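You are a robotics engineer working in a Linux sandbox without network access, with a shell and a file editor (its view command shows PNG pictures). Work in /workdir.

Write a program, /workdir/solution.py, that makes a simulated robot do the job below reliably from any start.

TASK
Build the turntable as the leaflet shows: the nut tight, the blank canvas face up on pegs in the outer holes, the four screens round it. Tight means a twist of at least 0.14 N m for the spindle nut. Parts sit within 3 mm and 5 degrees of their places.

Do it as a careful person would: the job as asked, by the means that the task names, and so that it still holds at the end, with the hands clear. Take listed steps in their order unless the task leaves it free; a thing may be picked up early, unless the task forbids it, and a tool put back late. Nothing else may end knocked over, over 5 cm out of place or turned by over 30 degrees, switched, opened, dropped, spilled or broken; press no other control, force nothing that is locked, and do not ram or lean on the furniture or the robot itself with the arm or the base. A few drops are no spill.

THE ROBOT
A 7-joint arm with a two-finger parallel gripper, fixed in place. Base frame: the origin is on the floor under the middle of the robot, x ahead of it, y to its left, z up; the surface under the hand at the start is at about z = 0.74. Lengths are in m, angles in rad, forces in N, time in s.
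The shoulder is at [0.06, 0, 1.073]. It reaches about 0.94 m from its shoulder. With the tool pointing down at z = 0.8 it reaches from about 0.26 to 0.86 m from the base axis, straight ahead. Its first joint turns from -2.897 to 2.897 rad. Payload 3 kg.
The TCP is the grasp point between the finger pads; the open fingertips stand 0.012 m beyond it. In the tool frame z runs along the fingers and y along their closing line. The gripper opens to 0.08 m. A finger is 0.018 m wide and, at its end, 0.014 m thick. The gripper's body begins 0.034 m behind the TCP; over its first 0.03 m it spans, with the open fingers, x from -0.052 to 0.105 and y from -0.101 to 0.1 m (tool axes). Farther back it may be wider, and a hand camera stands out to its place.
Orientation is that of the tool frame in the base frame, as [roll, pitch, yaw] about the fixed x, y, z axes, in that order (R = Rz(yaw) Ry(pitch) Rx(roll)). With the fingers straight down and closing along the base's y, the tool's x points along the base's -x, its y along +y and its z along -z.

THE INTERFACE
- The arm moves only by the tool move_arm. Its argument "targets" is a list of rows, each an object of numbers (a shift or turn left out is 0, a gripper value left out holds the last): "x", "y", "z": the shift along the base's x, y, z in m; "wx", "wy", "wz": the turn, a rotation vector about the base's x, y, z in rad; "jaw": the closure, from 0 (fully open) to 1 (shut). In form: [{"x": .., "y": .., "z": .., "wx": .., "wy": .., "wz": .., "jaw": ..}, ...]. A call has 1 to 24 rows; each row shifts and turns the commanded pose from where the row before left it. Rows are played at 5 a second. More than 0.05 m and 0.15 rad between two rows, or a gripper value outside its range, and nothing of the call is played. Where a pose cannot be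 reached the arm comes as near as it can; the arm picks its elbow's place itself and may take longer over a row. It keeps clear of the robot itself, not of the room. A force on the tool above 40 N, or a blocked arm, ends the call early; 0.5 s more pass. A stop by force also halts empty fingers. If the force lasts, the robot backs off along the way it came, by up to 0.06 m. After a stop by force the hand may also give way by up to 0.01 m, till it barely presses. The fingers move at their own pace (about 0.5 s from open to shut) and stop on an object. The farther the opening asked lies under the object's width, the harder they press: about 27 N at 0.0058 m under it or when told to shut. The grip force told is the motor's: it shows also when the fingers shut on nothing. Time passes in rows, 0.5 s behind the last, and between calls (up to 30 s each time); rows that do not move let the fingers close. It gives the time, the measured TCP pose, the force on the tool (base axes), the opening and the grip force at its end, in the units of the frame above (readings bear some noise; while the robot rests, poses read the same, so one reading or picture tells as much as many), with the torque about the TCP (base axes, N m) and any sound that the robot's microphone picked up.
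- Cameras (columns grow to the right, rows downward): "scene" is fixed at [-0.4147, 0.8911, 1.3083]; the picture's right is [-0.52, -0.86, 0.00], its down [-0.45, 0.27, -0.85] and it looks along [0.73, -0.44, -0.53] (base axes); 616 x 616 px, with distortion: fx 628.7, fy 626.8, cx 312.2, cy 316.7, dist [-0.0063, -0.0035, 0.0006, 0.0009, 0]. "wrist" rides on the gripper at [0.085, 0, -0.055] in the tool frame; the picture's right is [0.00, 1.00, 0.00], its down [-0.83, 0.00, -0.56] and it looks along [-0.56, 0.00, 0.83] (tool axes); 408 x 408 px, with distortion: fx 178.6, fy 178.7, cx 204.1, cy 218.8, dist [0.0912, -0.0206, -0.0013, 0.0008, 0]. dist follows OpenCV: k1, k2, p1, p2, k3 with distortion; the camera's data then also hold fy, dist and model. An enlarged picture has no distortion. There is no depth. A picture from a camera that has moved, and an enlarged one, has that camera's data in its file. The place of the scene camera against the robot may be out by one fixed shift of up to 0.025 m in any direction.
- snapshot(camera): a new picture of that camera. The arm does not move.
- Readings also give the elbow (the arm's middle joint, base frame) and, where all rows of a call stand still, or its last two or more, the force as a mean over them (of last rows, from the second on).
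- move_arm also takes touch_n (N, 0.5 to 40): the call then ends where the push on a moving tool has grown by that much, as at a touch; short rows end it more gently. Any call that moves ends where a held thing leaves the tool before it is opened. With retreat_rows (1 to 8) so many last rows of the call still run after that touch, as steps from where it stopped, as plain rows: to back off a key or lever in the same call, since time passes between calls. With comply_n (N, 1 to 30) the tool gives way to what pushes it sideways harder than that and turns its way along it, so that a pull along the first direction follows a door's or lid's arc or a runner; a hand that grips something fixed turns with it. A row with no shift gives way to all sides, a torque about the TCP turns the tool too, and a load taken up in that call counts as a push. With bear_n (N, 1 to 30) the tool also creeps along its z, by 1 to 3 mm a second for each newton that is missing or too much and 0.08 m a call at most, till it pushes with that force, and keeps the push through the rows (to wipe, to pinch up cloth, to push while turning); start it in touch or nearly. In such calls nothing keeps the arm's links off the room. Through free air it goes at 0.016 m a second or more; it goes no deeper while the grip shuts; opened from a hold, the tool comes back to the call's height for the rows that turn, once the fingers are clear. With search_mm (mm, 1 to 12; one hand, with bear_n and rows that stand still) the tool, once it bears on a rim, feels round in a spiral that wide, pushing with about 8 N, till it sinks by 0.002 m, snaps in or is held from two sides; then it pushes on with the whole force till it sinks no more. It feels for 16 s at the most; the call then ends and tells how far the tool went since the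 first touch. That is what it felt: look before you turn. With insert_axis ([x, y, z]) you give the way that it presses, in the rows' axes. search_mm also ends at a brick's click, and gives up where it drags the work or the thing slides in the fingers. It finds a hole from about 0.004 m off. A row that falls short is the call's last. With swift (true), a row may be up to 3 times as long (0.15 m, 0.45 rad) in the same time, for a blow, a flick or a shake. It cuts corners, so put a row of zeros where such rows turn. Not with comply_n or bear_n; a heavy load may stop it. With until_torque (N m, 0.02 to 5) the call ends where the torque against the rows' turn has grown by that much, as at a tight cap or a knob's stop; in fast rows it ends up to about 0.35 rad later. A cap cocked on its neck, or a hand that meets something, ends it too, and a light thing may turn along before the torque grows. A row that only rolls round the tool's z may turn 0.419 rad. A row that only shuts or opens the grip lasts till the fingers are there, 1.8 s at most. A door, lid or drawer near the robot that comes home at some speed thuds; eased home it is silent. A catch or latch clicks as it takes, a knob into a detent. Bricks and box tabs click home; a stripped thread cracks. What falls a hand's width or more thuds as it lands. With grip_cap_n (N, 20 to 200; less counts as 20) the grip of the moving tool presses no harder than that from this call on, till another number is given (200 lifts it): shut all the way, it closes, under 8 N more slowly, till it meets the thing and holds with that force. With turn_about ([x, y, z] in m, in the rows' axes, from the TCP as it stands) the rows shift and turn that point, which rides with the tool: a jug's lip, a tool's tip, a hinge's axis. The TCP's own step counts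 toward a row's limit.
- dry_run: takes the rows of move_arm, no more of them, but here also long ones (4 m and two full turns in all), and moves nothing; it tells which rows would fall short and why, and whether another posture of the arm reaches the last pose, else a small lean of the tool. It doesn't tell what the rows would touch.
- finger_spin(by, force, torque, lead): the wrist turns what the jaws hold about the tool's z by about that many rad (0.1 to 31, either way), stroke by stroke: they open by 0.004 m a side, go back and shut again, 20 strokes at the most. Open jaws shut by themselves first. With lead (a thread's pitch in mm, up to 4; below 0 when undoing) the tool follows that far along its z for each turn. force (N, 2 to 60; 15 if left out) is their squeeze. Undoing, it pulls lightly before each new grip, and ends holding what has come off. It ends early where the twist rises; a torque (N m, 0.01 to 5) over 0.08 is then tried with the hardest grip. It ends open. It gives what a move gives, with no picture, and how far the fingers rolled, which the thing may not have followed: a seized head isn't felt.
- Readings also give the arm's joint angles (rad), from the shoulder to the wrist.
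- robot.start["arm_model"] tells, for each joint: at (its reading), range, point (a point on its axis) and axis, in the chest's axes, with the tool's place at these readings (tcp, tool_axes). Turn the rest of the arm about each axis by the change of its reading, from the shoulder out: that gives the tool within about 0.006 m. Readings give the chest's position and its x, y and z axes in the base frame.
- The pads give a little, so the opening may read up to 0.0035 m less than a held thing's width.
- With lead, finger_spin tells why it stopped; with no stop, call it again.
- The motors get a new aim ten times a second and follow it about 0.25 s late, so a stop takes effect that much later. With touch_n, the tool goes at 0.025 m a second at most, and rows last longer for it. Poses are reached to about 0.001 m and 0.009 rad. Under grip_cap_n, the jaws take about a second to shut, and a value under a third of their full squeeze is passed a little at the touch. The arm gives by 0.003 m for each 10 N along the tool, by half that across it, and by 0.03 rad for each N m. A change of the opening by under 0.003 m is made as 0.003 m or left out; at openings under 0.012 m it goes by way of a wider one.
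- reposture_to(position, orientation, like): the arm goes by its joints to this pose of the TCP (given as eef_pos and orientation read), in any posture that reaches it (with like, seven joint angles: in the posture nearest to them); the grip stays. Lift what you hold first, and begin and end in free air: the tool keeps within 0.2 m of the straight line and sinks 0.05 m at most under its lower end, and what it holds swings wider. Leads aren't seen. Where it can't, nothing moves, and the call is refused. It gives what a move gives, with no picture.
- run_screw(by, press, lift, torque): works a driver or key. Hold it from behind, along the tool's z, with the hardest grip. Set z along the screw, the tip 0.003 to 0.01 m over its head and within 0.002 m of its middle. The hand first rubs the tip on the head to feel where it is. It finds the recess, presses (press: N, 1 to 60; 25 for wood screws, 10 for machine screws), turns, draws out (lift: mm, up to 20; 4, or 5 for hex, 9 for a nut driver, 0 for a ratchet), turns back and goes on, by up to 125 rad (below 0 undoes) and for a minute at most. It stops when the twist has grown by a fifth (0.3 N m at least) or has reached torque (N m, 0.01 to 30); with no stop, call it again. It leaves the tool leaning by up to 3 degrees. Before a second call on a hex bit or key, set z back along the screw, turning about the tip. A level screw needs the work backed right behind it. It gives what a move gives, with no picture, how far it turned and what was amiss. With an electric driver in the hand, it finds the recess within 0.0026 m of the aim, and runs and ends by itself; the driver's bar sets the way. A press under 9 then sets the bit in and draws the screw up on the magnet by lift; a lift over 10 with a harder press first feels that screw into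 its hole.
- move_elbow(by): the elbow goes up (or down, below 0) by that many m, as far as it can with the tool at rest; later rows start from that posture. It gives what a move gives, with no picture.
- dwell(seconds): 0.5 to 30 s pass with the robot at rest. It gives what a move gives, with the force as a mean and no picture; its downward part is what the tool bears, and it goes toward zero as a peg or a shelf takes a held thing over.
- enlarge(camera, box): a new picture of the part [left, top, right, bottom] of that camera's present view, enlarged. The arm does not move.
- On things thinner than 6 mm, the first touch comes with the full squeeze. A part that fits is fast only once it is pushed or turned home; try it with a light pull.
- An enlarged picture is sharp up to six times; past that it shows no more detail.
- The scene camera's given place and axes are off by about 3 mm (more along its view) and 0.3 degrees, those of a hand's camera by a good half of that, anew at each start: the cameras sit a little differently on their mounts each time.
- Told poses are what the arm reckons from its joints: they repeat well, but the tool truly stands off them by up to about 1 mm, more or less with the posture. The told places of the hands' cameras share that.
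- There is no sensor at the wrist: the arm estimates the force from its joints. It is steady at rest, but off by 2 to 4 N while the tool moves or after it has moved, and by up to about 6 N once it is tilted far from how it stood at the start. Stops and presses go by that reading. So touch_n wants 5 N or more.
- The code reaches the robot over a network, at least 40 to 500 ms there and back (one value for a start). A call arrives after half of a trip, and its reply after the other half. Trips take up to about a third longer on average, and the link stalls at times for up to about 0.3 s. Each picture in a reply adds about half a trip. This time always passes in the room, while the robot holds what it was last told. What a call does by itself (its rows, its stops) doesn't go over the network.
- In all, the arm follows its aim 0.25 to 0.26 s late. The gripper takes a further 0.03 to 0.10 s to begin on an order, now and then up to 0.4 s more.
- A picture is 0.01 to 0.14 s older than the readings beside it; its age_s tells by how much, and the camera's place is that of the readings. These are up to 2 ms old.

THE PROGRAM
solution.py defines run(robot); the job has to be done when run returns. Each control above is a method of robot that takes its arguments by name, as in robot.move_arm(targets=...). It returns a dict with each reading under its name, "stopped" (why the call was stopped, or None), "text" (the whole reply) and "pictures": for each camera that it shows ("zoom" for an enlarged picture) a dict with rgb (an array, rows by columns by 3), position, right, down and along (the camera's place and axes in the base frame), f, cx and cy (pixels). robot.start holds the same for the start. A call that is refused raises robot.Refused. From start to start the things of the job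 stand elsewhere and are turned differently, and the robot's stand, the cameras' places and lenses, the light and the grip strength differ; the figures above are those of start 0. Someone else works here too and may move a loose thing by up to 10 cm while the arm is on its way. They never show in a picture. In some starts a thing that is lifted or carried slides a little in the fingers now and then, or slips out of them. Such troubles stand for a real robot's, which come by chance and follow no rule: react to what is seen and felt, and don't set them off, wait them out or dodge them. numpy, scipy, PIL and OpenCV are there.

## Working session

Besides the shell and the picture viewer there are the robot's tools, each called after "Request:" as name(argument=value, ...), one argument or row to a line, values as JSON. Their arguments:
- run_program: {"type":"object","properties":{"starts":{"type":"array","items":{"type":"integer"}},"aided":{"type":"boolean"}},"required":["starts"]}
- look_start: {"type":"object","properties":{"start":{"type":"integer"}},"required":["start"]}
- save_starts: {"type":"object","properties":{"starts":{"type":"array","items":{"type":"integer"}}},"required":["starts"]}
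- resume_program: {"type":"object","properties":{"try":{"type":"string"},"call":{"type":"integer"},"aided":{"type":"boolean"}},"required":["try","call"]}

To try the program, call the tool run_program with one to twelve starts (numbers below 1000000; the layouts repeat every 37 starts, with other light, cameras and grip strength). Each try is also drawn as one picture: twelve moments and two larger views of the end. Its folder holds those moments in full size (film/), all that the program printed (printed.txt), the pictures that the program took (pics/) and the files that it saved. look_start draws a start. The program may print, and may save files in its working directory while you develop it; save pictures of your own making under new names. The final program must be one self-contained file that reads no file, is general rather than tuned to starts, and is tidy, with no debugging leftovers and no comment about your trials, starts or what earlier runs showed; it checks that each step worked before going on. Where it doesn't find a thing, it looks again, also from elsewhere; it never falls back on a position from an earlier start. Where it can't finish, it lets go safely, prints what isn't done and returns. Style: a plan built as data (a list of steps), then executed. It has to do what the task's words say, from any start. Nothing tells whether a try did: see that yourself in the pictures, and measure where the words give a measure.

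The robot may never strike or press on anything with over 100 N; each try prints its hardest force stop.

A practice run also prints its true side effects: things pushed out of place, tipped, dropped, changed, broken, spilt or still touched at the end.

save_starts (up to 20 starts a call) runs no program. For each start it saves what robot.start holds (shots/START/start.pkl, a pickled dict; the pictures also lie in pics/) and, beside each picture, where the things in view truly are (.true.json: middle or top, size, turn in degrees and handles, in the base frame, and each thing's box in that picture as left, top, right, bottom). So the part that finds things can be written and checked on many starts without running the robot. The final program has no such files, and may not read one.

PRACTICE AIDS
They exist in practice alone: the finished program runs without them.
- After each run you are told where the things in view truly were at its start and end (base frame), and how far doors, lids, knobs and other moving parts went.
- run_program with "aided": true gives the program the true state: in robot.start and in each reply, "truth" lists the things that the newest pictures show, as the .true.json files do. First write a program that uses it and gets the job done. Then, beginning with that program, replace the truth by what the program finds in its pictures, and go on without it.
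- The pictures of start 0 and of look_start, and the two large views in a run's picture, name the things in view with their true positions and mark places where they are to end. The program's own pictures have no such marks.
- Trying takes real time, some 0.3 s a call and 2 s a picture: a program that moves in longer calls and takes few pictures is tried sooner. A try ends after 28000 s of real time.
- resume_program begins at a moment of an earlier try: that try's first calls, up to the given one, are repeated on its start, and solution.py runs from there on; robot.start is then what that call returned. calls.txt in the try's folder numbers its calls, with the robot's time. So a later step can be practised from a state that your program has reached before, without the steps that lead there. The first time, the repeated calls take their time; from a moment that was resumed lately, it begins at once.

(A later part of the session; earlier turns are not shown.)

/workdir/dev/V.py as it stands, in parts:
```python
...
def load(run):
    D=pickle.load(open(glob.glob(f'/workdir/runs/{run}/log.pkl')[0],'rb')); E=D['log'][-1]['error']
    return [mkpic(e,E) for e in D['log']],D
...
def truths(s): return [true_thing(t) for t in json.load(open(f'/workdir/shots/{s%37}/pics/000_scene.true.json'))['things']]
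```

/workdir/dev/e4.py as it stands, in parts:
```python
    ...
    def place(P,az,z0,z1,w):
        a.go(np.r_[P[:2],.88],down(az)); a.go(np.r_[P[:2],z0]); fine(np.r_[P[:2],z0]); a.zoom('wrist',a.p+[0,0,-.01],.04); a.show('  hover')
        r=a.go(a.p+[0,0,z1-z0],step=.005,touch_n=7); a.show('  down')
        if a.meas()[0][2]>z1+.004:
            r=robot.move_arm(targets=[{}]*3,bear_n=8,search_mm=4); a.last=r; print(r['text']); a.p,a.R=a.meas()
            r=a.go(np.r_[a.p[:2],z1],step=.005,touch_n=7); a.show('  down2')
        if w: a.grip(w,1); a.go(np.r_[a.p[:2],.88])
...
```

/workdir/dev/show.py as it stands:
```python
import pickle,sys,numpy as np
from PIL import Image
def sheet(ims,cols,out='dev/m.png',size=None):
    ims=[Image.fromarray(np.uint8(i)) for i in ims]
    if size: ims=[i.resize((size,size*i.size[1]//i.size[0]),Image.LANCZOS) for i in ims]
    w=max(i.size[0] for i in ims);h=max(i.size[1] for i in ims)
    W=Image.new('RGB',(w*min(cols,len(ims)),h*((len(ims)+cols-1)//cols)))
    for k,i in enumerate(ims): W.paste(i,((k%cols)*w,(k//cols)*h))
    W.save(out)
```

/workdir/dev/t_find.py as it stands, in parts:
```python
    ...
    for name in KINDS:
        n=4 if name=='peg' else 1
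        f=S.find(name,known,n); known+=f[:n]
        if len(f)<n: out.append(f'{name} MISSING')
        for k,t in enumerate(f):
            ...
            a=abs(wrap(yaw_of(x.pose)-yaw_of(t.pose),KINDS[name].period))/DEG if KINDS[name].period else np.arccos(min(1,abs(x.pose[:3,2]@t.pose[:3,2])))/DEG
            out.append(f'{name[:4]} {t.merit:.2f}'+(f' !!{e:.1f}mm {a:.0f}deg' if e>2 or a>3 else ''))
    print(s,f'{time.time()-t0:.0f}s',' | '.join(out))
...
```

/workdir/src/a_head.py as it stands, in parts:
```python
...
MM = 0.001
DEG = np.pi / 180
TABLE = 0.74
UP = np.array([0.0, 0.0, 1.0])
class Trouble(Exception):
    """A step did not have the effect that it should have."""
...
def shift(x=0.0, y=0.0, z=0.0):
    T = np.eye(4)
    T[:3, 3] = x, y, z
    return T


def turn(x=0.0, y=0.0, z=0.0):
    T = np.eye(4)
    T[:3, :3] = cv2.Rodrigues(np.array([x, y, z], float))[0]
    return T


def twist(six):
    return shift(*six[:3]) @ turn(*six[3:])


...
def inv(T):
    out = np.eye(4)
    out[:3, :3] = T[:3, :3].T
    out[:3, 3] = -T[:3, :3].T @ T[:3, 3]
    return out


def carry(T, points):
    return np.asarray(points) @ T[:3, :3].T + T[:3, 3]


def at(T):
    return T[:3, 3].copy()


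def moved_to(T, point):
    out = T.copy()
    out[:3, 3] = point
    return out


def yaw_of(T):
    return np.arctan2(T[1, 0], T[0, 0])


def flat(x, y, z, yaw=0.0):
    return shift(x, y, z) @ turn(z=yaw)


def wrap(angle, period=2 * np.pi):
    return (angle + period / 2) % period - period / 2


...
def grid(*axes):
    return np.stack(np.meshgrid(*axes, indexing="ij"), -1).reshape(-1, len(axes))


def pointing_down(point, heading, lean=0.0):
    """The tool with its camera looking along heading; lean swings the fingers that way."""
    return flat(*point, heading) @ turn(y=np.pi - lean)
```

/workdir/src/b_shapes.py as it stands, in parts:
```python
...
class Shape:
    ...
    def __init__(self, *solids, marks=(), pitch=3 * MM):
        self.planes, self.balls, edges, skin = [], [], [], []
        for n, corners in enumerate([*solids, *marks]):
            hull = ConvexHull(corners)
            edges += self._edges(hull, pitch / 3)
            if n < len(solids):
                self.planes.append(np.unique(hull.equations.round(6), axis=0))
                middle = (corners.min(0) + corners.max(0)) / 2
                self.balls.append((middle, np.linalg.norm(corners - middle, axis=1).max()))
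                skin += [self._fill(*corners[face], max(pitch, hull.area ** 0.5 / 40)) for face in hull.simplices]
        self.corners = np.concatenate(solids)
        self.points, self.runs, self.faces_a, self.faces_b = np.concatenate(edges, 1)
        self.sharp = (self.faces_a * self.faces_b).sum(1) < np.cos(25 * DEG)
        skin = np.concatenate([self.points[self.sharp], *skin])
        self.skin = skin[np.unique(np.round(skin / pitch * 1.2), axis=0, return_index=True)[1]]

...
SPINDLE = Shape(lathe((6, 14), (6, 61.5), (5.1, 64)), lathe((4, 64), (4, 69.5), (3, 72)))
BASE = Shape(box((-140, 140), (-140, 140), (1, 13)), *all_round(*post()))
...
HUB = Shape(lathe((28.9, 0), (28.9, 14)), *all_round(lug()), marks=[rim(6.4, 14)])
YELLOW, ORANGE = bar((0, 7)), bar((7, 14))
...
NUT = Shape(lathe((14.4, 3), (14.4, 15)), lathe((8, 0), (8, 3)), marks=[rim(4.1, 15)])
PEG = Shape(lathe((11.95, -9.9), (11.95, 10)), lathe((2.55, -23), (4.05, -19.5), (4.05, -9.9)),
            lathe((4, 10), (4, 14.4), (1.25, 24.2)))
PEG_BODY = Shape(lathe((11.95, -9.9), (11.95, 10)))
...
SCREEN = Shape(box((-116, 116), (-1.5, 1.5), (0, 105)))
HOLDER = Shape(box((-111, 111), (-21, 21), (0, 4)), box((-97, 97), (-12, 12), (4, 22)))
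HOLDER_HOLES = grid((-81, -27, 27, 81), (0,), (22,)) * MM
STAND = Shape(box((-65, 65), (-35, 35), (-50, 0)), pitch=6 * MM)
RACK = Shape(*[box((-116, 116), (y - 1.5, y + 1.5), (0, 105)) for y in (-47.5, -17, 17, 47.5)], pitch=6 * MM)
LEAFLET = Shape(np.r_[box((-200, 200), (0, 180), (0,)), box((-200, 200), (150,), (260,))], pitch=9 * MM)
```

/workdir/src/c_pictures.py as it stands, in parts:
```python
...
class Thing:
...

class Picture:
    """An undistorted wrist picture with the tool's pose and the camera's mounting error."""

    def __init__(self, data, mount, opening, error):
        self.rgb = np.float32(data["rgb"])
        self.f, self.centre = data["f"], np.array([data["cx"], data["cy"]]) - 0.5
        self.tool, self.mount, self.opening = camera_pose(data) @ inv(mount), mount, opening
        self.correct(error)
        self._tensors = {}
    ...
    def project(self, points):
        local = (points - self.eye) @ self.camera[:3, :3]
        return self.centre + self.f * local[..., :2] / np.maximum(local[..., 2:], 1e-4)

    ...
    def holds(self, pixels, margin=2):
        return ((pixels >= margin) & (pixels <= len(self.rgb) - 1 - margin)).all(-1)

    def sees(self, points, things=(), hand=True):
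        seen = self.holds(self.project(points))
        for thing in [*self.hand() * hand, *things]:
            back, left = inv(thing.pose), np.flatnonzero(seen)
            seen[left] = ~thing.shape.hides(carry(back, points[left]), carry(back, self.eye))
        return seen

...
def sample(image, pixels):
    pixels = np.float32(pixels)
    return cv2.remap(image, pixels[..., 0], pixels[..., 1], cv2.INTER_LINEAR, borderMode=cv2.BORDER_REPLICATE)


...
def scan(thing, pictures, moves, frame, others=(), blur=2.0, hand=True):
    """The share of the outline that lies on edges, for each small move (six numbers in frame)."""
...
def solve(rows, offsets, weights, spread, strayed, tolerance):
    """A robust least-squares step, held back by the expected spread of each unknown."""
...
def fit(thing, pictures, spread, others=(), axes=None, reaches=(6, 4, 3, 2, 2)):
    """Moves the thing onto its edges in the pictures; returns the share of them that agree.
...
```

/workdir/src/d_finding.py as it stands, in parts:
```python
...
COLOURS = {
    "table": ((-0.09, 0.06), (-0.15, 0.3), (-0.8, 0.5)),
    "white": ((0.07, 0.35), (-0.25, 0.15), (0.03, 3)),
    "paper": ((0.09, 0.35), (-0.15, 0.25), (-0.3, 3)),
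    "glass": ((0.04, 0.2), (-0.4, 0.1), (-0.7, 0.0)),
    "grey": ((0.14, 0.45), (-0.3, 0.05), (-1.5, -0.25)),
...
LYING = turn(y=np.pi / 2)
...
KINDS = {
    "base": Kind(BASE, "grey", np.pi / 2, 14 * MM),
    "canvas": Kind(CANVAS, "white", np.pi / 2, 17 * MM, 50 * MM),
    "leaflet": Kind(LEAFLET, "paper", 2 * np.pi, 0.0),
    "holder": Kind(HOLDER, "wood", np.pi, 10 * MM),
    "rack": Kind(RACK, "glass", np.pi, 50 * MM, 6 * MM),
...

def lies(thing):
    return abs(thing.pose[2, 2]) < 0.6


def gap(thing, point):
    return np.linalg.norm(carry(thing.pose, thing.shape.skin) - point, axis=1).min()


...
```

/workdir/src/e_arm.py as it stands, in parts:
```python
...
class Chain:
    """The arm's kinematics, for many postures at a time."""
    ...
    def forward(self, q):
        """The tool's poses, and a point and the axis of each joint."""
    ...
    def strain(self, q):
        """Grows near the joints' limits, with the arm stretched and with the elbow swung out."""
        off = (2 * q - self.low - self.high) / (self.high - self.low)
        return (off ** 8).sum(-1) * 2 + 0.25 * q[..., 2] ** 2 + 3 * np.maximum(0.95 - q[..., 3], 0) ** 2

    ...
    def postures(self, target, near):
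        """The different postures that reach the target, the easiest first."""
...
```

```bash
cd /workdir && python - <<'EOF'
s=open('src/d_finding.py').read()
s=s[:s.index('def gap(')]+'''def distance(thing, point):
    return np.linalg.norm(carry(thing.pose, thing.shape.skin) - point, axis=1).min()


def on_table(turning=True):
    """How far a thing that rests on something may be off."""
    return np.r_[5 * MM, 5 * MM, 0.5 * MM, 0, 0, 0.1 * bool(turning)]


def resting_poses(kind, place, known):
    """The ways in which a thing may rest at a place."""
    if kind.shape is HUB:
        return [place @ turn(z=yaw) for yaw in np.arange(0, kind.period, 6 * DEG)]
    if kind.shape is not PEG:
        return [place]
    for holder in (t for t in known if t.shape is HOLDER):
        for hole in carry(holder.pose, HOLDER_HOLES):
            if np.linalg.norm((hole - at(place))[:2]) < 14 * MM:
                return [shift(*hole + 10 * MM * UP)]
    return [place, *[place @ flat(0, 0, -11 * MM, yaw) @ LYING for yaw in np.arange(0, np.pi, np.pi / 10)]]


def snap(thing, pictures, others=(), within=6 * MM, turning=0.0, blur=2.0):
    """Moves the thing over the table to where its outline meets most edges."""
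    steps = np.linspace(-within, within, 2 * int(within / MM / blur * 1.5 + 1) + 1)
    x, y, yaw = grid(steps, steps, np.linspace(-turning, turning, 7 if turning else 1)).T
    moves, frame = np.c_[x, y, 0 * x, 0 * x, 0 * x, yaw], shift(*at(thing.pose))
    scores = scan(thing, pictures, moves, frame, others, blur)
    thing.pose = frame @ twist(moves[scores.argmax()]) @ inv(frame) @ thing.pose
    return scores.max()


def turn_cone_right(peg, pictures, others=()):
    """A peg's cone is black and its pin bright; turns it end for end if it was taken the other way."""
    ends = []
    for end in (1, -1):
        points = carry(peg.pose, grid((-1.5, 0, 1.5), (-1.5, 0, 1.5), (13 * end, 15 * end, 17 * end)) * MM)
        body = Thing("body", PEG_BODY, peg.pose)
        shades = [sample(p.rgb, p.project(points)[None])[0, p.sees(points, [body, *others]), 1]
                  / sample(p.rgb, p.project(carry(peg.pose, PEG_BODY.skin * 0.7))[None])[0, :, 1].mean() for p in pictures]
        ends.append(np.mean(np.r_[np.concatenate(shades), [1.5] * 4]))
    if ends[0] > ends[1]:
        peg.pose = peg.pose @ turn(x=np.pi)


def fill(mask, pixels, value=1):
    cv2.fillConvexPoly(mask, cv2.convexHull(np.int32(np.clip(pixels, -1e5, 1e5) * 16)), value, shift=4)


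class Survey:
    """Pictures of the table from above, and the search for things in them."""
    CELL, CORNER, SIZE = 3 * MM, np.array([-0.4, -0.8]), (480, 630)

    def __init__(self, pictures):
        mix = np.float32([(1, 1, 0), (-2, 0, 1), (1, -1, 0)])
        shades = [np.log(cv2.GaussianBlur(p.rgb, (0, 0), 0.8) + 3) @ mix for p in pictures]
        pixels = np.concatenate([cv2.blur(shade, (5, 5))[::8, ::8].reshape(-1, 3) for shade in shades])
        low, high = np.percentile(pixels[:, 0], (3, 13))
        table = np.median(pixels[(pixels[:, 0] > low) & (pixels[:, 0] < high)], axis=0)
        self.shades = {}
        for picture, shade in zip(pictures, shades):
            bare = (np.abs(shade[..., :2] - table[:2]) < (0.05, 0.2)).all(2)
            if bare.mean() > 0.03:
                self.shades[picture] = shade - np.float32([*table[:2], np.median(shade[bare, 2])])
        bare = cv2.morphologyEx(np.uint8(self.plan_view("table", TABLE) > 0.5), cv2.MORPH_OPEN, np.ones((7, 7)))
        if not bare.any():
            raise Trouble("the table is not in sight")
        self.table = np.zeros(self.SIZE, np.uint8)
        fill(self.table, cv2.findNonZero(bare))

    @staticmethod
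    def likeness(shade, colour):
        low, high = np.float32(COLOURS[colour]).T
        a, b, c = cv2.split(np.clip(np.minimum(shade - low, high - shade) * np.float32([25, 10, 7]) + 0.5, 0, 1))
        return a * b * c

    def plan_view(self, colour, z, known=()):
        """How well each cell of the level z has the colour, where no known thing covers it."""
        total = np.zeros((*self.SIZE, 2), np.float32)
        for picture, shade in self.shades.items():
            lens = np.array([(picture.f, 0, picture.centre[0]), (0, picture.f, picture.centre[1]), (0, 0, 1)])
            cells = np.transpose([(0, self.CELL, 0), (self.CELL, 0, 0), np.r_[self.CORNER, z] - picture.eye])
            free = np.ones(shade.shape[:2], np.float32)
            for thing in known:
                for solid in thing.shape.solids:
                    fill(free, picture.project(carry(thing.pose, solid)), 0)
            free = cv2.erode(free, np.ones((5, 5)))
            total += cv2.warpPerspective(cv2.blur(np.dstack([self.likeness(shade, colour) * free, free]), (3, 3)),
                                         lens @ picture.camera[:3, :3].T @ cells, self.SIZE[::-1],
                                         flags=cv2.INTER_LINEAR | cv2.WARP_INVERSE_MAP)
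        return total[..., 0] / np.maximum(total[..., 1], 0.8)

    def places(self, kind, known, count):
        """The poses at which the kind's colour fills its footprint best."""
        view = self.plan_view(kind.colour, TABLE + kind.foot + kind.level, known)
        half = int(np.linalg.norm(kind.shape.corners[:, :2], axis=1).max() / self.CELL) + 4
        yaws, scores = np.arange(0, kind.period or 1e-3, 5 * DEG), []
        if kind.shape is LEAFLET:
            yaws = np.arange(-135, 46, 5) * DEG
        for yaw in yaws:
            inside = np.zeros((2 * half + 1, 2 * half + 1), np.float32)
            fill(inside, carry(turn(z=yaw), kind.shape.corners)[:, 1::-1] / self.CELL + half)
            around = cv2.dilate(inside, np.ones((7, 7))) - inside
            scores.append(cv2.filter2D(view, -1, inside / inside.sum() - 0.6 * around / around.sum()))
        best, poses = np.max(scores, axis=0) * self.table, []
        while len(poses) < count and best.max() > 0.08:
            i, j = np.unravel_index(best.argmax(), best.shape)
            yaw = yaws[np.argmax([score[i, j] for score in scores])]
            poses.append(flat(*self.CORNER + self.CELL * np.array([i, j]), TABLE + kind.foot, yaw))
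            cv2.circle(best, (int(j), int(i)), max(6, half // 2), 0, -1)
        return poses

    def showing(self, thing):
        points = carry(thing.pose, thing.shape.skin[::7])
        return [p for p in self.shades if p.holds(p.project(points)).mean() > 0.1]

    def colour_share(self, thing, colour, others):
        """The share of the thing's visible skin that has the colour."""
        points, shares = carry(thing.pose, thing.shape.skin[::1 + len(thing.shape.skin) // 600]), [[0.0] * 10]
        for picture in self.showing(thing):
            likeness = self.likeness(sample(self.shades[picture], picture.project(points)[None]), colour)[0]
            shares.append(likeness[picture.sees(points, [thing, *others], hand=False)])
        return np.concatenate(shares).mean()

    def settle(self, name, kind, place, known):
        """The thing that fits the pictures best at a place, and how well it does."""
        guesses = [Thing(name, kind.shape, pose) for pose in resting_poses(kind, place, known)]
        pictures = self.showing(guesses[0])
        near = [t for t in known if distance(t, at(place)) < 0.1]
        if kind.shape in (LEAFLET, RACK):
            snap(guesses[0], pictures, near, 40 * MM, 9 * DEG, blur=4)
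        scores = [snap(thing, pictures, near, 9 * MM, 3 * DEG * (len(guesses) == 1)) for thing in guesses]
        results = []
        for k in np.argsort(scores)[::-1][:3]:
            thing = guesses[k]
            share = fit(thing, pictures, on_table(kind.period or lies(thing)), near, reaches=(4, 3, 2, 2))
            if kind.shape is PEG and lies(thing):
                turn_cone_right(thing, pictures, near)
            results.append((share * self.colour_share(thing, kind.colour, near) ** 0.5, thing))
        return max(results, key=lambda result: result[0])

    def find(self, name, known):
        """The thing of that name, apart from the known ones, or None."""
        kind = KINDS[name.rstrip(" 1234")]
        covering = [t for t in known if t.shape is not (HOLDER if kind.shape is PEG else BASE)]
        results = [self.settle(name, kind, place, known) for place in self.places(kind, covering, 3)]
        merit, thing = max(results, key=lambda result: result[0], default=(0, None))
        if thing: thing.merit = merit; thing.second = sorted([0]+[r[0] for r in results])[-2]
        return thing if merit > 0.15 else None
'''
open('src/d_finding.py','w').write(s)
s=open('src/b_shapes.py').read()
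s=s.replace("self.corners = np.concatenate(solids)","self.solids, self.corners = solids, np.concatenate(solids)")
open('src/b_shapes.py','w').write(s)
s=open('src/c_pictures.py').read()
s=s.replace('class Picture:','class Picture:')
open('src/c_pictures.py','w').write(s)
s=open('dev/t_find.py').read()
s=s.replace("""        n=4 if name=='peg' else 1
        f=S.find(name,known,n); known+=f[:n]
""","""        n=4 if name=='peg' else 1; f=[]
        for k in range(n):
            t=S.find(name,known)
            if t: f.append(t); known.append(t)
        if name=='peg':
            t=S.find(name,known)
            if t: f.append(t)
""").replace("e>2 or a>3","e>4.5 or a>3")
open('dev/t_find.py','w').write(s)
EOF
export OMP_NUM_THREADS=1 OPENBLAS_NUM_THREADS=1; python dev/t_find.py 1 2 3 4 7 18 & python dev/t_find.py 22 25 27 29 31 32; wait
```

```text
1 12s base 0.49 | canv 0.72 | leaf 0.66 @[ 258. -269.] -82 | hold 0.61 @[ 111. -557.] 90 | rack 0.56 | yell 0.71 | oran 0.55 | hub 0.66 | slid 0.63 | nut 0.42 | coll 0.66 | peg 0.62 | peg 0.60 | peg 0.57 | peg 0.51 | (x0.28)
2 10s base 0.45 | canv 0.78 | leaf 0.69 @[ 246. -226.] -82 | hold 0.60 @[ 114. -556.] 90 | rack 0.47 !!5.2mm 0deg | yell 0.70 | oran 0.54 | hub 0.61 | slid 0.64 | nut 0.41 | coll 0.58 | peg 0.60 | peg 0.61 | peg 0.60 | peg 0.56 | (x0.16)
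3 11s base 0.42 | canv 0.56 | leaf 0.55 @[ 247. -273.] -98 | hold 0.50 @[ 110. -556.] 90 | rack 0.36 | yell 0.55 | oran 0.32 | hub 0.49 | slid 0.44 | nut 0.38 | coll 0.52 | peg 0.55 | peg 0.54 | peg 0.55 | peg 0.42 | (x0.27)
4 13s base 0.36 | canv 0.66 | leaf 0.48 @[ 241. -148.] -98 | hold 0.68 @[ 108. -554.] 90 | rack 0.41 | yell 0.61 | oran 0.55 | hub 0.45 | slid 0.46 | nut 0.45 | coll 0.59 | peg 0.54 | peg 0.57 | peg 0.52 | peg 0.43
7 11s base 0.50 | canv 0.68 | leaf 0.51 @[ 237. -175.] -98 | hold 0.66 @[ 112. -556.] 90 | rack 0.52 | yell 0.66 | oran 0.52 | hub 0.64 | slid 0.65 | nut 0.40 | coll 0.64 | peg 0.59 | peg 0.55 | peg 0.54 | peg 0.52 | (x0.25)
18 11s base 0.46 | canv 0.71 | leaf 0.61 @[ 263. -250.] -95 | hold 0.62 @[ 112. -557.] 90 | rack 0.31 !!26.9mm 7deg | yell 0.63 | oran 0.63 | hub 0.62 | slid 0.64 | nut 0.50 | coll 0.65 | peg 0.63 | peg 0.58 | peg 0.54 | peg 0.44 | (x0.26)
22 11s base 0.42 | canv 0.70 | leaf 0.64 @[ 250. -275.] -87 | hold 0.73 @[ 110. -555.] 90 | rack 0.46 | yell 0.63 | oran 0.58 | hub 0.59 | slid 0.60 | nut 0.49 | coll 0.68 | peg 0.63 | peg 0.60 | peg 0.54 | peg 0.52 | (x0.35)
25 12s base 0.39 | canv 0.59 | leaf 0.58 @[ 247. -188.] -78 | hold 0.45 @[ 113. -552.] 91 | rack 0.41 !!6.1mm 0deg | yell 0.47 | oran 0.50 | hub 0.44 | slid 0.49 | nut 0.27 | coll 0.51 | peg 0.47 | peg 0.49 | peg 0.40 | peg 0.39 !!3.3mm 5deg | (x0.26)
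27 12s base 0.40 | canv 0.67 | leaf 0.63 @[ 239. -252.] -91 | hold 0.55 @[ 110. -555.] 90 | rack 0.44 | yell 0.64 | oran 0.53 | hub 0.58 | slid 0.51 | nut 0.36 | coll 0.47 | peg 0.59 | peg 0.57 | peg 0.55 | peg 0.52 | (x0.25)
29 13s base 0.40 | canv 0.51 | leaf 0.54 @[ 227. -227.] -102 | hold 0.43 @[ 111. -555.] 90 | rack 0.39 | yell 0.46 | oran 0.44 | hub 0.45 | slid 0.52 | nut 0.30 | coll 0.42 | peg 0.45 | peg 0.47 | peg 0.42 | peg 0.35 | (x0.29)
31 10s base 0.35 | canv 0.73 | leaf 0.56 @[ 188. -143.] -92 | hold 0.48 @[ 110. -556.] 90 | rack 0.25 !!31.5mm 0deg | yell 0.54 | oran 0.52 | hub 0.52 | slid 0.53 | nut 0.32 | coll 0.57 | peg 0.53 | peg 0.52 | peg 0.52 | peg 0.41
32 11s base 0.47 | canv 0.70 | leaf 0.61 @[ 251. -294.] -84 | hold 0.70 @[ 112. -556.] 90 | rack 0.47 | yell 0.66 | oran 0.57 | hub 0.57 | slid 0.61 | nut 0.47 | coll 0.72 | peg 0.61 | peg 0.58 | peg 0.55 | peg 0.52
```

```bash
cd /workdir && cat > src/f_planning.py <<'EOF'


# ---------------------------------------------------------------- planning

# Boxes round the hand in the tool's frame, mirrored in y; those of a finger count from its pad.
JAW = np.array([[(-9.5, 9.5), (0, 14.5), (-6, 12)], [(-10.5, 10.5), (7, 21), (-14, -5)],
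                [(-10.5, 10.5), (10, 27), (-34, -14)]]) * MM
BODY = np.array([[(-33, 33), (0, 103), (-128, -33)], [(-53, -32), (0, 20), (-82, -34)],
                 [(32, 60), (0, 14), (-128, -62)], [(60, 117), (0, 22), (-97, -54)],
                 [(82, 103), (0, 22), (-60, -44)]]) * MM
RISE = np.outer((0, 6, 14, 26, 45, 70), UP) * MM
HOVER = 0.1


@dataclass(eq=False)
class Grip:
    """The tool's pose in a thing's frame, the jaws' openings on it and round it, and its drawback."""
    pose: np.ndarray
    width: float
    opening: float
    cost: float = 0.0


@dataclass(eq=False)
class Stance:
    """One way for the arm to hold a thing at a pose; posture is that above it."""
    cost: float
    pose: np.ndarray
    posture: np.ndarray
    goal: int


def low_grip(lean, x=0.0, clear=2 * MM):
    """The tool's pose with the lowest corner of its pads just clear of a thing's underside."""
    height = clear + 12 * MM * np.cos(lean) + 9.5 * MM * abs(np.sin(lean))
    return pointing_down((x - 3 * MM * np.sin(lean), 0, height), 0, lean)


def grips_for(thing):
    leans = np.array([0, 12, -12, 22, -22, 32, -42]) * DEG
    if thing.shape is PEG:
        leans = np.r_[leans, np.array([45, 50, -62, -68, 70, 90, -90]) * DEG]
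        poses = [(pointing_down((0, 0, 0), 0, a) @ shift(z=-(6.5 if abs(a) > 0.7 else 3.5) * MM), abs(a) * 2) for a in leans]
    elif thing.shape in (YELLOW, ORANGE):
        poses = [(low_grip(a, x * MM), abs(a) * 3 + abs(x + 30) / 60) for a in leans for x in (-42, 42, -66, 66)]
    elif thing.shape is HUB:
        poses = [(turn(z=yaw * DEG) @ low_grip(a, clear=5 * MM), abs(a) * 3) for a in leans for yaw in range(0, 90, 15)]
    elif thing.shape is SCREEN:
        poses = [(pointing_down((0, 0, 99 * MM), 0, a), abs(a) * 3) for a in leans]
    else:
        poses = [(low_grip(a, clear=(3 if thing.shape is NUT else 2) * MM), abs(a) * 3) for a in leans]
    width = np.ptp(thing.shape.corners[:, 1])
    grips = [Grip(pose, width, width + room * MM, cost + extra) for pose, cost in poses for room, extra in ((12, 0), (6, 1.2))]
    return sorted(grips, key=lambda grip: grip.cost)


def turns_of(thing):
    """The turns about its own axis that leave a thing as it is."""
    period = np.pi if thing.shape is SCREEN else kind_of(thing.name).period
    return [turn(z=yaw) for yaw in np.arange(0, 2 * np.pi - 0.01, period or 15 * DEG)]


class Room:
    """What the arm has to keep clear of."""

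    def __init__(self, chain, things):
        self.chain = chain
        self.cloud = np.concatenate([carry(t.pose, t.shape.skin) for t in things])
        self.tree = cKDTree(self.cloud)

    def hand_gaps(self, tools, width, opening, sweep=RISE):
        """For each pose, the gaps of the hand's boxes to things and to the table, while it sweeps."""
        boxes = np.r_[JAW + np.array([(0, 0), (width / 2, opening / 2), (0, 0)]), BODY]
        corners = np.concatenate([grid(x, (-y[1], y[1]), z) for x, y, z in boxes])
        low, high = np.float32(boxes).transpose(2, 0, 1)[:, :, :, None]
        gaps = []
        for tool in tools:
            lowest = carry(tool, corners)[:, 2].reshape(len(boxes), -1).min(1) - TABLE
            near = self.cloud[self.tree.query_ball_point(carry(tool, (0.02, 0, -0.06)), 0.16)] if lowest.min() > 0 else []
            local = np.float32(carry(inv(tool), (np.reshape(near, (-1, 1, 3)) - sweep).reshape(-1, 3)))
            local[:, 1] = np.abs(local[:, 1])
            local = local[(local[:, 2] < 0.03) & ((local[:, 2] < -0.015) | (np.abs(local[:, 0]) < 0.03))].T.copy()
            outside = np.maximum(np.maximum(low - local, local - high), 0)
            gap = np.sqrt((outside ** 2).sum(1).min(1, initial=1))
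            gaps.append(np.minimum(gap, np.where((lowest > MM) & (np.arange(len(boxes)) == 0), 1, lowest)))
        return np.array(gaps)

    def link_gaps(self, postures):
        """For each posture, the gap that wrist and forearm leave."""
        tools, points, _ = self.chain.forward(postures)
        line = np.stack([tools[:, :3, 3] - 0.15 * tools[:, :3, 2], points[:, 6], points[:, 5], points[:, 3]], 1)
        balls = np.concatenate([line[:, :-1] + s * np.diff(line, axis=1) for s in np.arange(0, 1, 0.2)], 1)
        return (np.minimum(self.tree.query(balls)[0], balls[..., 2] - TABLE) - np.tile((55, 70, 70), 5) * MM).min(1)

    def reach(self, tools, near):
        """What it costs to pass through the poses, and the posture at the first of them."""
        for q in self.chain.postures(tools[-1], near):
            way = self.chain.solve(np.array(tools), [q] * len(tools), relax=False)
            if not np.isnan(way).any() and np.abs(way - q).max() < 0.9 and self.link_gaps(way).min() > 5 * MM:
                return self.chain.strain(way).max() + 0.1 * np.abs(way[0] - near).sum(), way[0]
        return np.inf, None

    def stance(self, goals, turns, grip, near, sweep=RISE, limit=np.inf):
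        """The best way to hold a thing at one of the goals, if one costs less than the limit."""
        poses = [goal @ T for goal in goals for T in turns]
        costs = crowding(self.hand_gaps([pose @ grip.pose for pose in poses], grip.width, grip.opening, sweep))
        best = None
        for k in np.argsort(costs, kind="stable"):
            if costs[k] < limit:
                tool = poses[k] @ grip.pose
                cost, posture = self.reach([shift(z=HOVER) @ tool, tool], near)
                if costs[k] + cost < limit:
                    best, limit = Stance(costs[k] + cost, poses[k], posture, k // len(turns)), costs[k] + cost - 0.25
        return best

    def way_out(self, thing):
        """The slide that frees a thing from under a neighbour before it is lifted."""
        skin = carry(thing.pose, thing.shape.skin)
        above = cKDTree(self.cloud[self.cloud[:, 2] > skin[:, 2].min() + 2 * MM])
        slides = [np.zeros(3)] + [carry(turn(z=a * DEG), (far * MM, 0, 0)) for far in (5, 10, 15) for a in range(0, 360, 30)]
        gaps = np.array([above.query(skin + slide + RISE[:, None], distance_upper_bound=6 * MM)[0].min() for slide in slides])
        merit = np.minimum(gaps, 6 * MM) - np.linalg.norm(slides, axis=1) / 4 - (gaps < 3 * MM)
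        return slides[merit.argmax() if gaps[0] < 3 * MM <= gaps.max() else 0]

    def transfer(self, thing, goals, near, grips=None):
        """The best grip for taking a thing to one of the goals, with the stances at both ends."""
        turns, best, limit = turns_of(thing), None, 30.0
        sweep = np.r_[RISE, RISE + self.way_out(thing)]
        sweep = np.unique(sweep, axis=0)
        for grip in grips or grips_for(thing):
            if grip.cost < limit:
                take = self.stance([thing.pose], turns, grip, near, sweep, limit - grip.cost)
                put = take and self.stance(goals, turns, grip, take.posture, RISE, limit - grip.cost - take.cost)
                if put:
                    best, limit = (grip, take, put), grip.cost + take.cost + put.cost - 0.5
        return best


def crowding(gaps):
    """A cost for each row of gaps: 0 where there is room, infinite where the hand does not fit."""
    return np.where(gaps.min(-1) < 1.2 * MM, np.inf, (np.maximum(0, 1 - gaps / (9 * MM)) ** 3 * 6).sum(-1))
EOF
python - <<'EOF'
s=open('/workdir/src/d_finding.py').read()
s=s.replace('''def lies(thing)''','''def kind_of(name):
    return KINDS[name.rstrip(" 1234")]


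def lies(thing)''').replace('kind = KINDS[name.rstrip(" 1234")]','kind = kind_of(name)')
open('/workdir/src/d_finding.py','w').write(s)
EOF
cat > dev/t_plan.py <<'EOF'
exec(open('dev/V.py').read())
NM={'turntable base':'base','blank canvas':'canvas','spindle nut':'nut','brass collar':'collar','canvas peg':'peg','splash screen':'screen'}
def world(s):
    st=pickle.load(open(f'shots/{s}/start.pkl','rb')); T=truths(s); W={}; n={}
    for t in T:
        t.name=NM.get(t.name,t.name)
        if t.name in('peg','screen'): n[t.name]=n.get(t.name,0)+1; t.name+=f' {n[t.name]}'
        W[t.name]=t
    cv=W['canvas']; ty=0 if abs(wrap(yaw_of(cv.pose),np.pi/2))<.3 else np.pi/4
    F=flat(*at(cv.pose)[:2],TABLE,ty); cv.pose=F@shift(z=.05)
    W['holder']=Thing('holder',HOLDER,F@flat(.11,-.555,0,np.pi/2)); W['stand']=Thing('stand',STAND,cv.pose)
    W['leaflet']=Thing('leaflet',LEAFLET,F@flat(.245,-.24,0,-np.pi/2))
    if os.path.exists(f'/tmp/known{s}.pkl'):
        K=pickle.load(open(f'/tmp/known{s}.pkl','rb')); W['leaflet'].pose=dict(K)['leaflet']
        for t in W.values():
            if t.shape is PEG and lies(t):
                p=min((p for n_,p in K if n_=='peg'),key=lambda p:np.linalg.norm(at(p)-at(t.pose)))
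                if p[:3,2]@t.pose[:3,2]<0: t.pose=t.pose@turn(y=np.pi)
    W['base'].pose=moved_to(W['base'].pose,(*at(W['base'].pose)[:2],TABLE))
    W['spindle']=Thing('spindle',SPINDLE,W['base'].pose)
    return st,W
if __name__=='__main__':
  for s in map(int,sys.argv[1:]):
    st,W=world(s); ch=Chain(st); q=np.array(st['joint angles']); B=W['base'].pose; out=[]; t0=time.time()
    holes=[B@turn(z=k*np.pi/2)@shift(.08,0,.064) for k in range(4)]
    sides=[B@turn(z=k*np.pi/2)@shift(0,.1242,.014) for k in range(4)]
    pegs=sorted([n for n in W if n.startswith('peg')],key=lambda n:not lies(W[n]))
    for name,goals in [('slide ring',[B@shift(z=.029)]),('hub',[B@shift(z=.026)]),('yellow arm',[B@flat(0,0,.04,a) for a in (0,np.pi/2)]),('orange arm',None),('collar',[B@shift(z=.054)]),('nut',[B@shift(z=.064)])]+[(n,holes) for n in pegs]+[(f'screen {k}',sides) for k in (1,2,3,4)]:
        if goals is None: goals=[W['yellow arm'].pose@turn(z=np.pi/2)]
        if name=='screen 1': W['canvas'].pose=B@shift(z=.074)
        t=W[name]; R=Room(ch,[x for x in W.values() if x is not t]); g=grips_for(t)
        if name=='nut': g=[x for x in g if x.pose[2,2]<-.9999]
        r=R.transfer(t,goals,q,g); sl=np.linalg.norm(R.way_out(t))*1e3
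        nm=name[:3]+('L' if lies(t) else '')
        if r is None: out.append(f'{nm} NONE(r={np.linalg.norm(at(t.pose)[:2]-ch.shoulder[:2]):.2f})'); k=0
        else:
            grip,take,put=r; k=put.goal; q=put.posture
            lean=np.arctan2(grip.pose[2,0]*-1,-grip.pose[2,2])/DEG
            if abs(lean)>1 or take.cost>2.5 or sl or grip.opening-grip.width<.01: out.append(f'{nm} {lean:.0f}d{"n" if grip.opening-grip.width<.01 else ""} {take.cost:.1f}/{put.cost:.1f}'+(f' slide{sl:.0f}' if sl else ''))
        t.pose=goals[k]@(shift(z=-.015) if name=='slide ring' else np.eye(4))
        if len(goals)>2 or name[:3] in('peg','scr'): goals.pop(k)
    print(s,f'{time.time()-t0:.0f}s',' | '.join(out),flush=True)
EOF
export OMP_NUM_THREADS=1 OPENBLAS_NUM_THREADS=1; python dev/t_plan.py 0 1 2 3 & python dev/t_plan.py 4 5 6 7; wait
```

```text
0 29s sli -22d 0.4/0.4 | hub 22d 0.4/0.1 | pegL NONE(r=0.73) | scr 0dn 1.4/0.4 | scr 0dn 2.3/0.3
4 30s sli 22d 0.7/0.4 | hub 22d 0.3/0.1 | col 12d 0.7/3.2 | peg 0d 3.7/3.6 | scr 0dn 1.1/0.4 | scr 0dn 2.0/0.5
1 24s sli 22d 0.5/0.2 | hub 22d 0.9/0.3 | pegL NONE(r=0.68) | peg 0d 3.8/3.9 | scr 12dn 1.6/0.6 | scr 0dn 2.4/0.4
5 25s sli 22d 0.5/0.2 | hub 22d 0.1/0.1 | pegL NONE(r=0.71) | scr 0dn 1.4/0.4 | scr 0dn 2.3/0.3
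2 23s sli -22d 0.4/0.1 | hub 22d 0.7/0.4 | peg 0d 3.9/3.7 | peg 0d 3.9/4.0 | scr 0dn 1.1/0.3 | scr 0dn 1.8/0.5
6 26s sli 22d 0.8/0.3 | hub 22d 0.2/0.2 | peg 0d 3.8/3.8 | scr 0dn 1.1/0.4 | scr 0dn 2.3/0.3
3 20s sli -22d 2.8/0.1 slide15 | hub -22d 0.2/0.2 | pegL NONE(r=0.72) | peg 0d 3.8/3.9 | scr 0dn 0.9/0.5 | scr 0dn 2.3/0.4
7 33s sli 22d 0.7/0.2 | hub 22d 0.9/0.7 | yel -12d 0.5/0.5 | peg NONE(r=0.80) | scr 0dn 1.4/0.4 | scr 0dn 2.3/0.4
```

```bash
cd /workdir && cat > dev/t.py <<'EOF'
__name__='x'
exec(open('dev/t_plan.py').read())
for s in (0,7):
    st,W=world(s); ch=Chain(st); q=np.array(st['joint angles']); B=W['base'].pose
    W['yellow arm'].pose=B@shift(z=.04); W['orange arm'].pose=B@flat(0,0,.04,np.pi/2); W['hub'].pose=B@shift(z=.026); W['nut'].pose=B@shift(z=.064); del W['collar'],W['slide ring']
    t=max((t for t in W.values() if t.shape is PEG),key=lambda t:(lies(t),np.linalg.norm(at(t.pose)[:2])))
    R=Room(ch,[x for x in W.values() if x is not t]); holes=[B@turn(z=k*np.pi/2)@shift(.08,0,.064) for k in range(4)]
    print(t.pose[:3,2],at(t.pose))
    for g in grips_for(t):
        if g.opening-g.width<.01: continue
        tools=[t.pose@T@g.pose for T in turns_of(t)]
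        G=R.hand_gaps(tools,g.width,g.opening); k=G.min(1).argmax()
        a=R.stance([t.pose],turns_of(t),g,q); b=R.stance(holes,turns_of(t),g,q)
        print(round(np.arctan2(g.pose[0,2],-g.pose[2,2])/DEG),(np.minimum(G[k],.099)*1e3).round(1),a and round(a.cost,1),b and round(b.cost,1))
EOF
python dev/t.py
```

```text
[0.6947 0.7193 0.    ] [0.735 0.268 0.752]
0 [ 99.    1.5   1.5 -21.  -41.   44.   72.   94. ] None 3.8
12 [  0.9   3.5   5.4 -12.7 -32.   56.9  82.6  99. ] None None
-12 [  0.7  -1.9  -6.1 -47.6 -57.6  16.   49.8  79. ] None None
22 [  0.    5.4   8.8  -4.9 -23.1  66.2  89.2  99. ] None None
-22 [ -0.4  -4.3 -11.8 -67.9 -69.2  -7.6  30.   64.2] None None
32 [ -0.6   7.6  12.4   3.4 -13.1  73.8  93.4  99. ] None None
-42 [ 99.   11.9  17.9  13.9  62.9  13.2 -34.5 -30.8] None None
45 [72.6 12.7 19.1 16.6  3.2 83.1 97.2 99. ] None None
50 [49.6 14.1 21.  21.   9.  85.  96.9 99. ] None None
-62 [20.2 17.2 25.2 31.4 62.3 44.3 10.5  8.2] None None
-68 [19.9 18.7 27.1 36.3 59.6 53.  24.3 20.2] None None
70 [19.8 19.2 27.7 37.8 31.9 86.5 85.4 87.2] 1.1 None
90 [20.3 23.5 32.5 47.5 52.5 76.5 72.5 62.5] 0.4 None
-90 [20.3 23.5 32.5 47.5 48.5 80.5 72.5 62.5] 1.6 None
[0. 0. 1.] [0.728 0.444 0.763]
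0 [78.9 31.5 40.5 42.9 54.2 88.5 80.5 70.5] None 3.8
12 [99.  29.1 37.9 51.8 64.9 74.6 54.9 48. ] 0.5 None
-12 [89.  29.1 37.9 30.3 48.7 66.3 19.3 24.5] 0.8 None
22 [63.2 26.9 35.3 27.6 69.8 61.3 32.5 28.5] 0.5 None
-22 [95.4 26.9 35.3 36.4 37.9 77.5 30.3 35.2] 1.1 None
32 [66.9 24.6 32.3 11.7 71.8 46.8  9.8  8.7] 0.6 None
-42 [65.  24.5 31.2 20.1 17.6 95.3 59.5 64.1] 0.8 None
45 [ 99.   23.7  30.1  27.6  74.3  29.  -17.  -14.1] None None
50 [ 99.   22.3  28.1  23.1  73.5  21.1 -27.7 -23.4] None None
-62 [99.  19.1 23.4 12.4 -4.8 83.4 99.  99. ] None None
-68 [ 99.   17.6  20.9   7.2 -11.   78.3  99.   99. ] None None
70 [ 99.   17.1  20.1   5.5  66.9 -10.  -66.3 -56.5] None None
90 [ 99.   12.5  12.5 -10.   55.  -37.  -94.  -80. ] None None
-90 [ 99.   12.5  12.5 -10.  -30.   55.   83.   99. ] None None
```

```bash
cd /workdir && python - <<'EOF'
s=open('src/f_planning.py').read()
s=s.replace('''def grips_for(thing):''','''def peg_grip(lean):
    """Keeps the pads clear of the arm when the peg is seated, and of the table when it lies."""
    c, s = abs(np.cos(lean)), abs(np.sin(lean))
    aside = 12 * s + 9.5 * c - 10 if s > 0.6 else 3 * s
    return pointing_down(np.array([-np.sign(lean) * aside, 0, 12 * c + 9.5 * s - 7.3]) * MM, 0, lean)


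def grips_for(thing):''')
s=s.replace('''[(pointing_down((0, 0, 0), 0, a) @ shift(z=-(6.5 if abs(a) > 0.7 else 3.5) * MM), abs(a) * 2) for a in leans]''','''[(peg_grip(a), abs(a) * 2) for a in leans]''')
s=s.replace("clear=5 * MM","clear=7 * MM")
open('src/f_planning.py','w').write(s)
s=open('dev/t_plan.py').read()
s=s.replace("z=.029","z=.034").replace("z=-.015","z=-.02").replace("np.arctan2(grip.pose[2,0]*-1,-grip.pose[2,2])","np.arctan2(-grip.pose[2,0],-grip.pose[2,2])").replace("take.cost>2.5 or sl or grip.opening-grip.width<.01:","take.cost>2.5 or sl or (grip.opening-grip.width<.01 and name[:3]!='scr'):")
open('dev/t_plan.py','w').write(s)
EOF
export OMP_NUM_THREADS=1 OPENBLAS_NUM_THREADS=1; python dev/t.py | head -14;  python dev/t_plan.py $(seq 0 2 36) > /tmp/a.txt & python dev/t_plan.py $(seq 1 2 36) > /tmp/b.txt; wait; sort -n /tmp/a.txt /tmp/b.txt
```

```text
[0.6947 0.7193 0.    ] [0.735 0.268 0.752]
0 [ 99.    1.5   1.5 -21.  -41.   44.   72.   94. ] None 2.4
12 [  0.8   3.4   5.3 -12.8 -32.1  56.8  82.5  99. ] None 2.2
-12 [  0.8  -1.8  -6.  -47.5 -57.5  16.1  49.9  79.1] None 2.3
22 [ -0.2   5.3   8.6  -5.1 -23.3  66.   89.   99. ] None 2.4
-22 [ -0.2  -4.1 -11.6 -67.7 -69.   -7.4  30.2  64.4] None 2.3
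32 [ -0.8   7.3  12.1   3.1 -13.3  73.6  93.1  99. ] None 2.5
-42 [ 99.   12.6  18.7  14.6  63.6  14.  -33.7 -30. ] None 2.1
45 [99.  13.3 19.7 17.2  3.8 83.7 97.8 99. ] None 2.5
50 [99.  14.4 21.3 21.4  9.3 85.4 97.2 99. ] None 2.7
-62 [23.4 16.5 24.5 30.7 62.1 43.6  9.8  7.5] None 2.6
-68 [23.  17.4 25.7 34.9 59.3 51.7 22.9 18.9] None 3.9
70 [22.8 17.6 26.1 36.2 30.3 85.7 83.8 85.8] None None
90 [99. 19. 28. 47. 48. 76. 68. 58.] 0.4 None
0 25s hub 22d 0.5/0.1 | pegL NONE(r=0.73) | peg -12d 0.5/2.1
1 23s hub 22d 0.8/0.3 | pegL -62d 1.0/2.7 | scr 12dn 1.6/0.6
2 25s hub 22d 0.6/0.4
3 19s sli -22d 2.8/0.2 slide15 | hub 22d 0.5/0.2 | pegL NONE(r=0.72)
4 25s hub 22d 0.4/0.1 | col 12d 0.7/3.2
5 23s hub 22d 0.5/0.1 | pegL -62d 0.5/2.6
6 27s hub 22d 0.6/0.2
7 27s hub 22d 0.5/0.7 | yel -12d 0.5/0.5 | peg 12d 0.4/2.3
8 25s hub -22d 0.3/0.2
9 36s sli -22d 0.7/0.3 | hub 22d 0.6/0.2 | col 12d 2.7/3.4 | peg 12d 1.2/2.3
10 32s sli -12d 0.5/0.4 | hub 22d 0.5/0.2 | peg -12d 0.3/2.1 | peg 12d 0.4/2.3
11 31s hub 22d 0.5/0.1 | scr 12dn 1.5/0.6
12 28s hub 22d 0.5/0.2 | scr -12dn 1.6/0.3
13 34s hub -22d 0.5/0.4 | peg -42d 0.8/2.3 slide10 | scr -12d 0.4/1.4
14 29s hub 22d 0.3/0.1 | peg 12d 0.2/2.1 | scr 12dn 1.7/0.6
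15 27s hub 22d 0.6/0.2 | scr 22dn 3.4/0.5 | scr 12d 2.3/0.3 | scr 12dn 2.7/0.6
16 26s hub 22d 0.4/0.1 | peg 12d 0.3/2.2
17 29s hub 22d 0.9/0.4 | col 12d 0.6/3.0
18 20s hub 22d 0.5/0.1 | pegL NONE(r=0.68) | scr 12dn 1.7/0.6
19 33s hub 22d 0.3/0.2 | scr 0dn 2.5/0.3
20 36s hub 22d 0.7/0.4 | yel -12d 0.5/0.6 | peg 12d 1.4/2.2 | peg 12d 0.4/2.2
21 27s hub 22d 0.4/0.1 | scr 12dn 1.5/0.5
22 33s hub 22d 0.6/0.2 | pegL 50d 0.5/2.6 | peg -12d 0.7/2.1
23 26s hub 22d 0.5/0.2 | scr 12dn 1.6/0.6
24 39s hub 22d 0.4/0.3
25 28s hub 22d 0.3/0.2 | yel 12d 0.9/0.8 | ora 0d 0.2/0.6 slide10 | pegL 50d 2.1/2.6 | scr 12dn 1.5/0.6
26 28s hub 22d 0.3/0.3 | peg 12d 0.4/2.5
27 29s sli -12d 0.3/0.3 slide10 | hub 22d 0.4/0.6 | yel 0dn 0.7/0.3 | col 12d 0.9/3.4 | pegL -62dn 1.6/2.5
28 27s hub -22d 0.3/0.2 | peg 12d 0.7/2.7 | scr -12dn 1.5/0.3
29 25s hub 22d 0.4/0.2 | pegL -68d 3.9/4.4
30 26s hub 22d 0.4/0.2 | peg 22d 0.3/2.7 | scr 12dn 1.8/0.5
31 30s hub 22d 0.4/0.2 | ora 12d 0.5/0.4 | peg -42d 1.5/2.6
32 21s hub 22d 0.6/0.1 | pegL -68dn 8.9/4.4 | pegL NONE(r=0.76)
33 23s hub 22d 0.7/0.2
34 26s hub 22d 0.3/0.1 | peg 12d 0.9/2.2
35 33s hub 22d 0.4/0.5
36 31s hub -22d 0.3/0.2
```

```bash
cd /workdir && python - <<'EOF'
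s=open('src/f_planning.py').read()
s=s.replace('''[(-10.5, 10.5), (7, 21), (-14, -5)],
                [(-10.5, 10.5), (10, 27), (-34, -14)]]) * MM''','''[(-9.5, 9.5), (7, 20), (-12.5, -7)],
                [(-10.5, 10.5), (10, 27), (-34, -12.5)]]) * MM''')
open('src/f_planning.py','w').write(s)
EOF
cat > dev/t.py <<'EOF'
__name__='x'
exec(open('dev/t_plan.py').read())
for s in (2,):
    st,W=world(s); ch=Chain(st); q=np.array(st['joint angles']); B=W['base'].pose
    W['slide ring'].pose=B@shift(z=.014)
    t=W['hub']
    R=Room(ch,[x for x in W.values() if x is not t]); holes=[B@shift(z=.026)]
    for g in grips_for(t)[:20:3]:
        tools=[holes[0]@T@g.pose for T in turns_of(t)]
        G=R.hand_gaps(tools,g.width,g.opening); k=G.min(1).argmax()
        a=R.stance([t.pose],turns_of(t),g,q); b=R.stance(holes,turns_of(t),g,q)
        print(round(np.arctan2(-g.pose[2,0],-g.pose[2,2])/DEG),g.cost,(np.minimum(G[k],.099)*1e3).round(1),a and round(a.cost,1),b and round(b.cost,1))
print({k:len(t.shape.skin) for k,t in W.items()})
EOF
python dev/t.py
```

```text
0 0.0 [10.7 29.9 32.9  6.  29.6 45.5 59.5 67.9] None None
0 0.0 [10.7 29.9 32.9  6.  29.6 45.6 54.6 61.2] None None
12 0.6283185307179586 [11.3 29.9 32.9  7.8 25.3 50.8 41.7 55.7] None None
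12 0.6283185307179586 [11.3 29.9 32.9  7.8 25.4 50.9 34.4 48.1] None None
-12 0.6283185307179586 [11.3 30.  33.   7.8 35.1 44.6 59.4 76. ] None None
-12 0.6283185307179586 [11.3 29.9 32.9  7.8 35.1 44.6 59.5 76.1] None None
22 1.1519173063162573 [11.1 29.9 33.   9.8 23.1 55.3 29.7 41.8] 0.8 0.6
{'base': 8360, 'slide ring': 701, 'hub': 1680, 'yellow arm': 2316, 'orange arm': 2320, 'collar': 335, 'peg 1': 516, 'peg 2': 516, 'peg 3': 516, 'peg 4': 516, 'canvas': 2784, 'screen 1': 3202, 'screen 2': 3202, 'screen 3': 3202, 'screen 4': 3202, 'nut': 467, 'holder': 3884, 'stand': 1374, 'leaflet': 2764, 'spindle': 336}
```

```bash
cd /workdir && cat >> dev/t.py <<'EOF'
g=grips_for(t)[0]
tools=[holes[0]@T@g.pose for T in turns_of(t)]
G=R.hand_gaps(tools,g.width,g.opening); print(G*1e3,crowding(G))
print(R.reach([shift(z=.1)@tools[0],tools[0]],q), g.cost, g.opening, [ (round(x.cost,2),x.opening) for x in grips_for(t)[:20]])
print(R.stance(holes,turns_of(t),g,q))
EOF
python dev/t.py | tail -12
```

```text
12 0.6283185307179586 [11.3 29.9 32.9  7.8 25.3 50.8 41.7 55.7] None None
12 0.6283185307179586 [11.3 29.9 32.9  7.8 25.4 50.9 34.4 48.1] None None
-12 0.6283185307179586 [11.3 30.  33.   7.8 35.1 44.6 59.4 76. ] None None
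-12 0.6283185307179586 [11.3 29.9 32.9  7.8 35.1 44.6 59.5 76.1] None None
22 1.1519173063162573 [11.1 29.9 33.   9.8 23.1 55.3 29.7 41.8] 0.8 0.6
{'base': 8360, 'slide ring': 701, 'hub': 1680, 'yellow arm': 2316, 'orange arm': 2320, 'collar': 335, 'peg 1': 516, 'peg 2': 516, 'peg 3': 516, 'peg 4': 516, 'canvas': 2784, 'screen 1': 3202, 'screen 2': 3202, 'screen 3': 3202, 'screen 4': 3202, 'nut': 467, 'holder': 3884, 'stand': 1374, 'leaflet': 2764, 'spindle': 336}
[[10.66   29.9    32.9     6.     29.5677 45.5256 59.521  67.8508]
 [10.66   29.9912 32.9912  6.     29.6253 45.5256 63.1738 80.4006]
 [10.66   29.9    32.9     6.     29.5677 45.4678 63.092  80.4006]
 [10.66   29.9912 32.9912  6.     29.5677 45.5256 63.1738 80.4595]] [0.2222 0.2222 0.2222 0.2222]
(inf, None) 0.0 0.0698 [(np.float64(0.0), np.float64(0.0698)), (np.float64(0.0), np.float64(0.0698)), (np.float64(0.0), np.float64(0.0698)), (np.float64(0.0), np.float64(0.0698)), (np.float64(0.0), np.float64(0.0698)), (np.float64(0.0), np.float64(0.0698)), (np.float64(0.63), np.float64(0.0698)), (np.float64(0.63), np.float64(0.0698)), (np.float64(0.63), np.float64(0.0698)), (np.float64(0.63), np.float64(0.0698)), (np.float64(0.63), np.float64(0.0698)), (np.float64(0.63), np.float64(0.0698)), (np.float64(0.63), np.float64(0.0698)), (np.float64(0.63), np.float64(0.0698)), (np.float64(0.63), np.float64(0.0698)), (np.float64(0.63), np.float64(0.0698)), (np.float64(0.63), np.float64(0.0698)), (np.float64(0.63), np.float64(0.0698)), (np.float64(1.15), np.float64(0.0698)), (np.float64(1.15), np.float64(0.0698))]
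None
```

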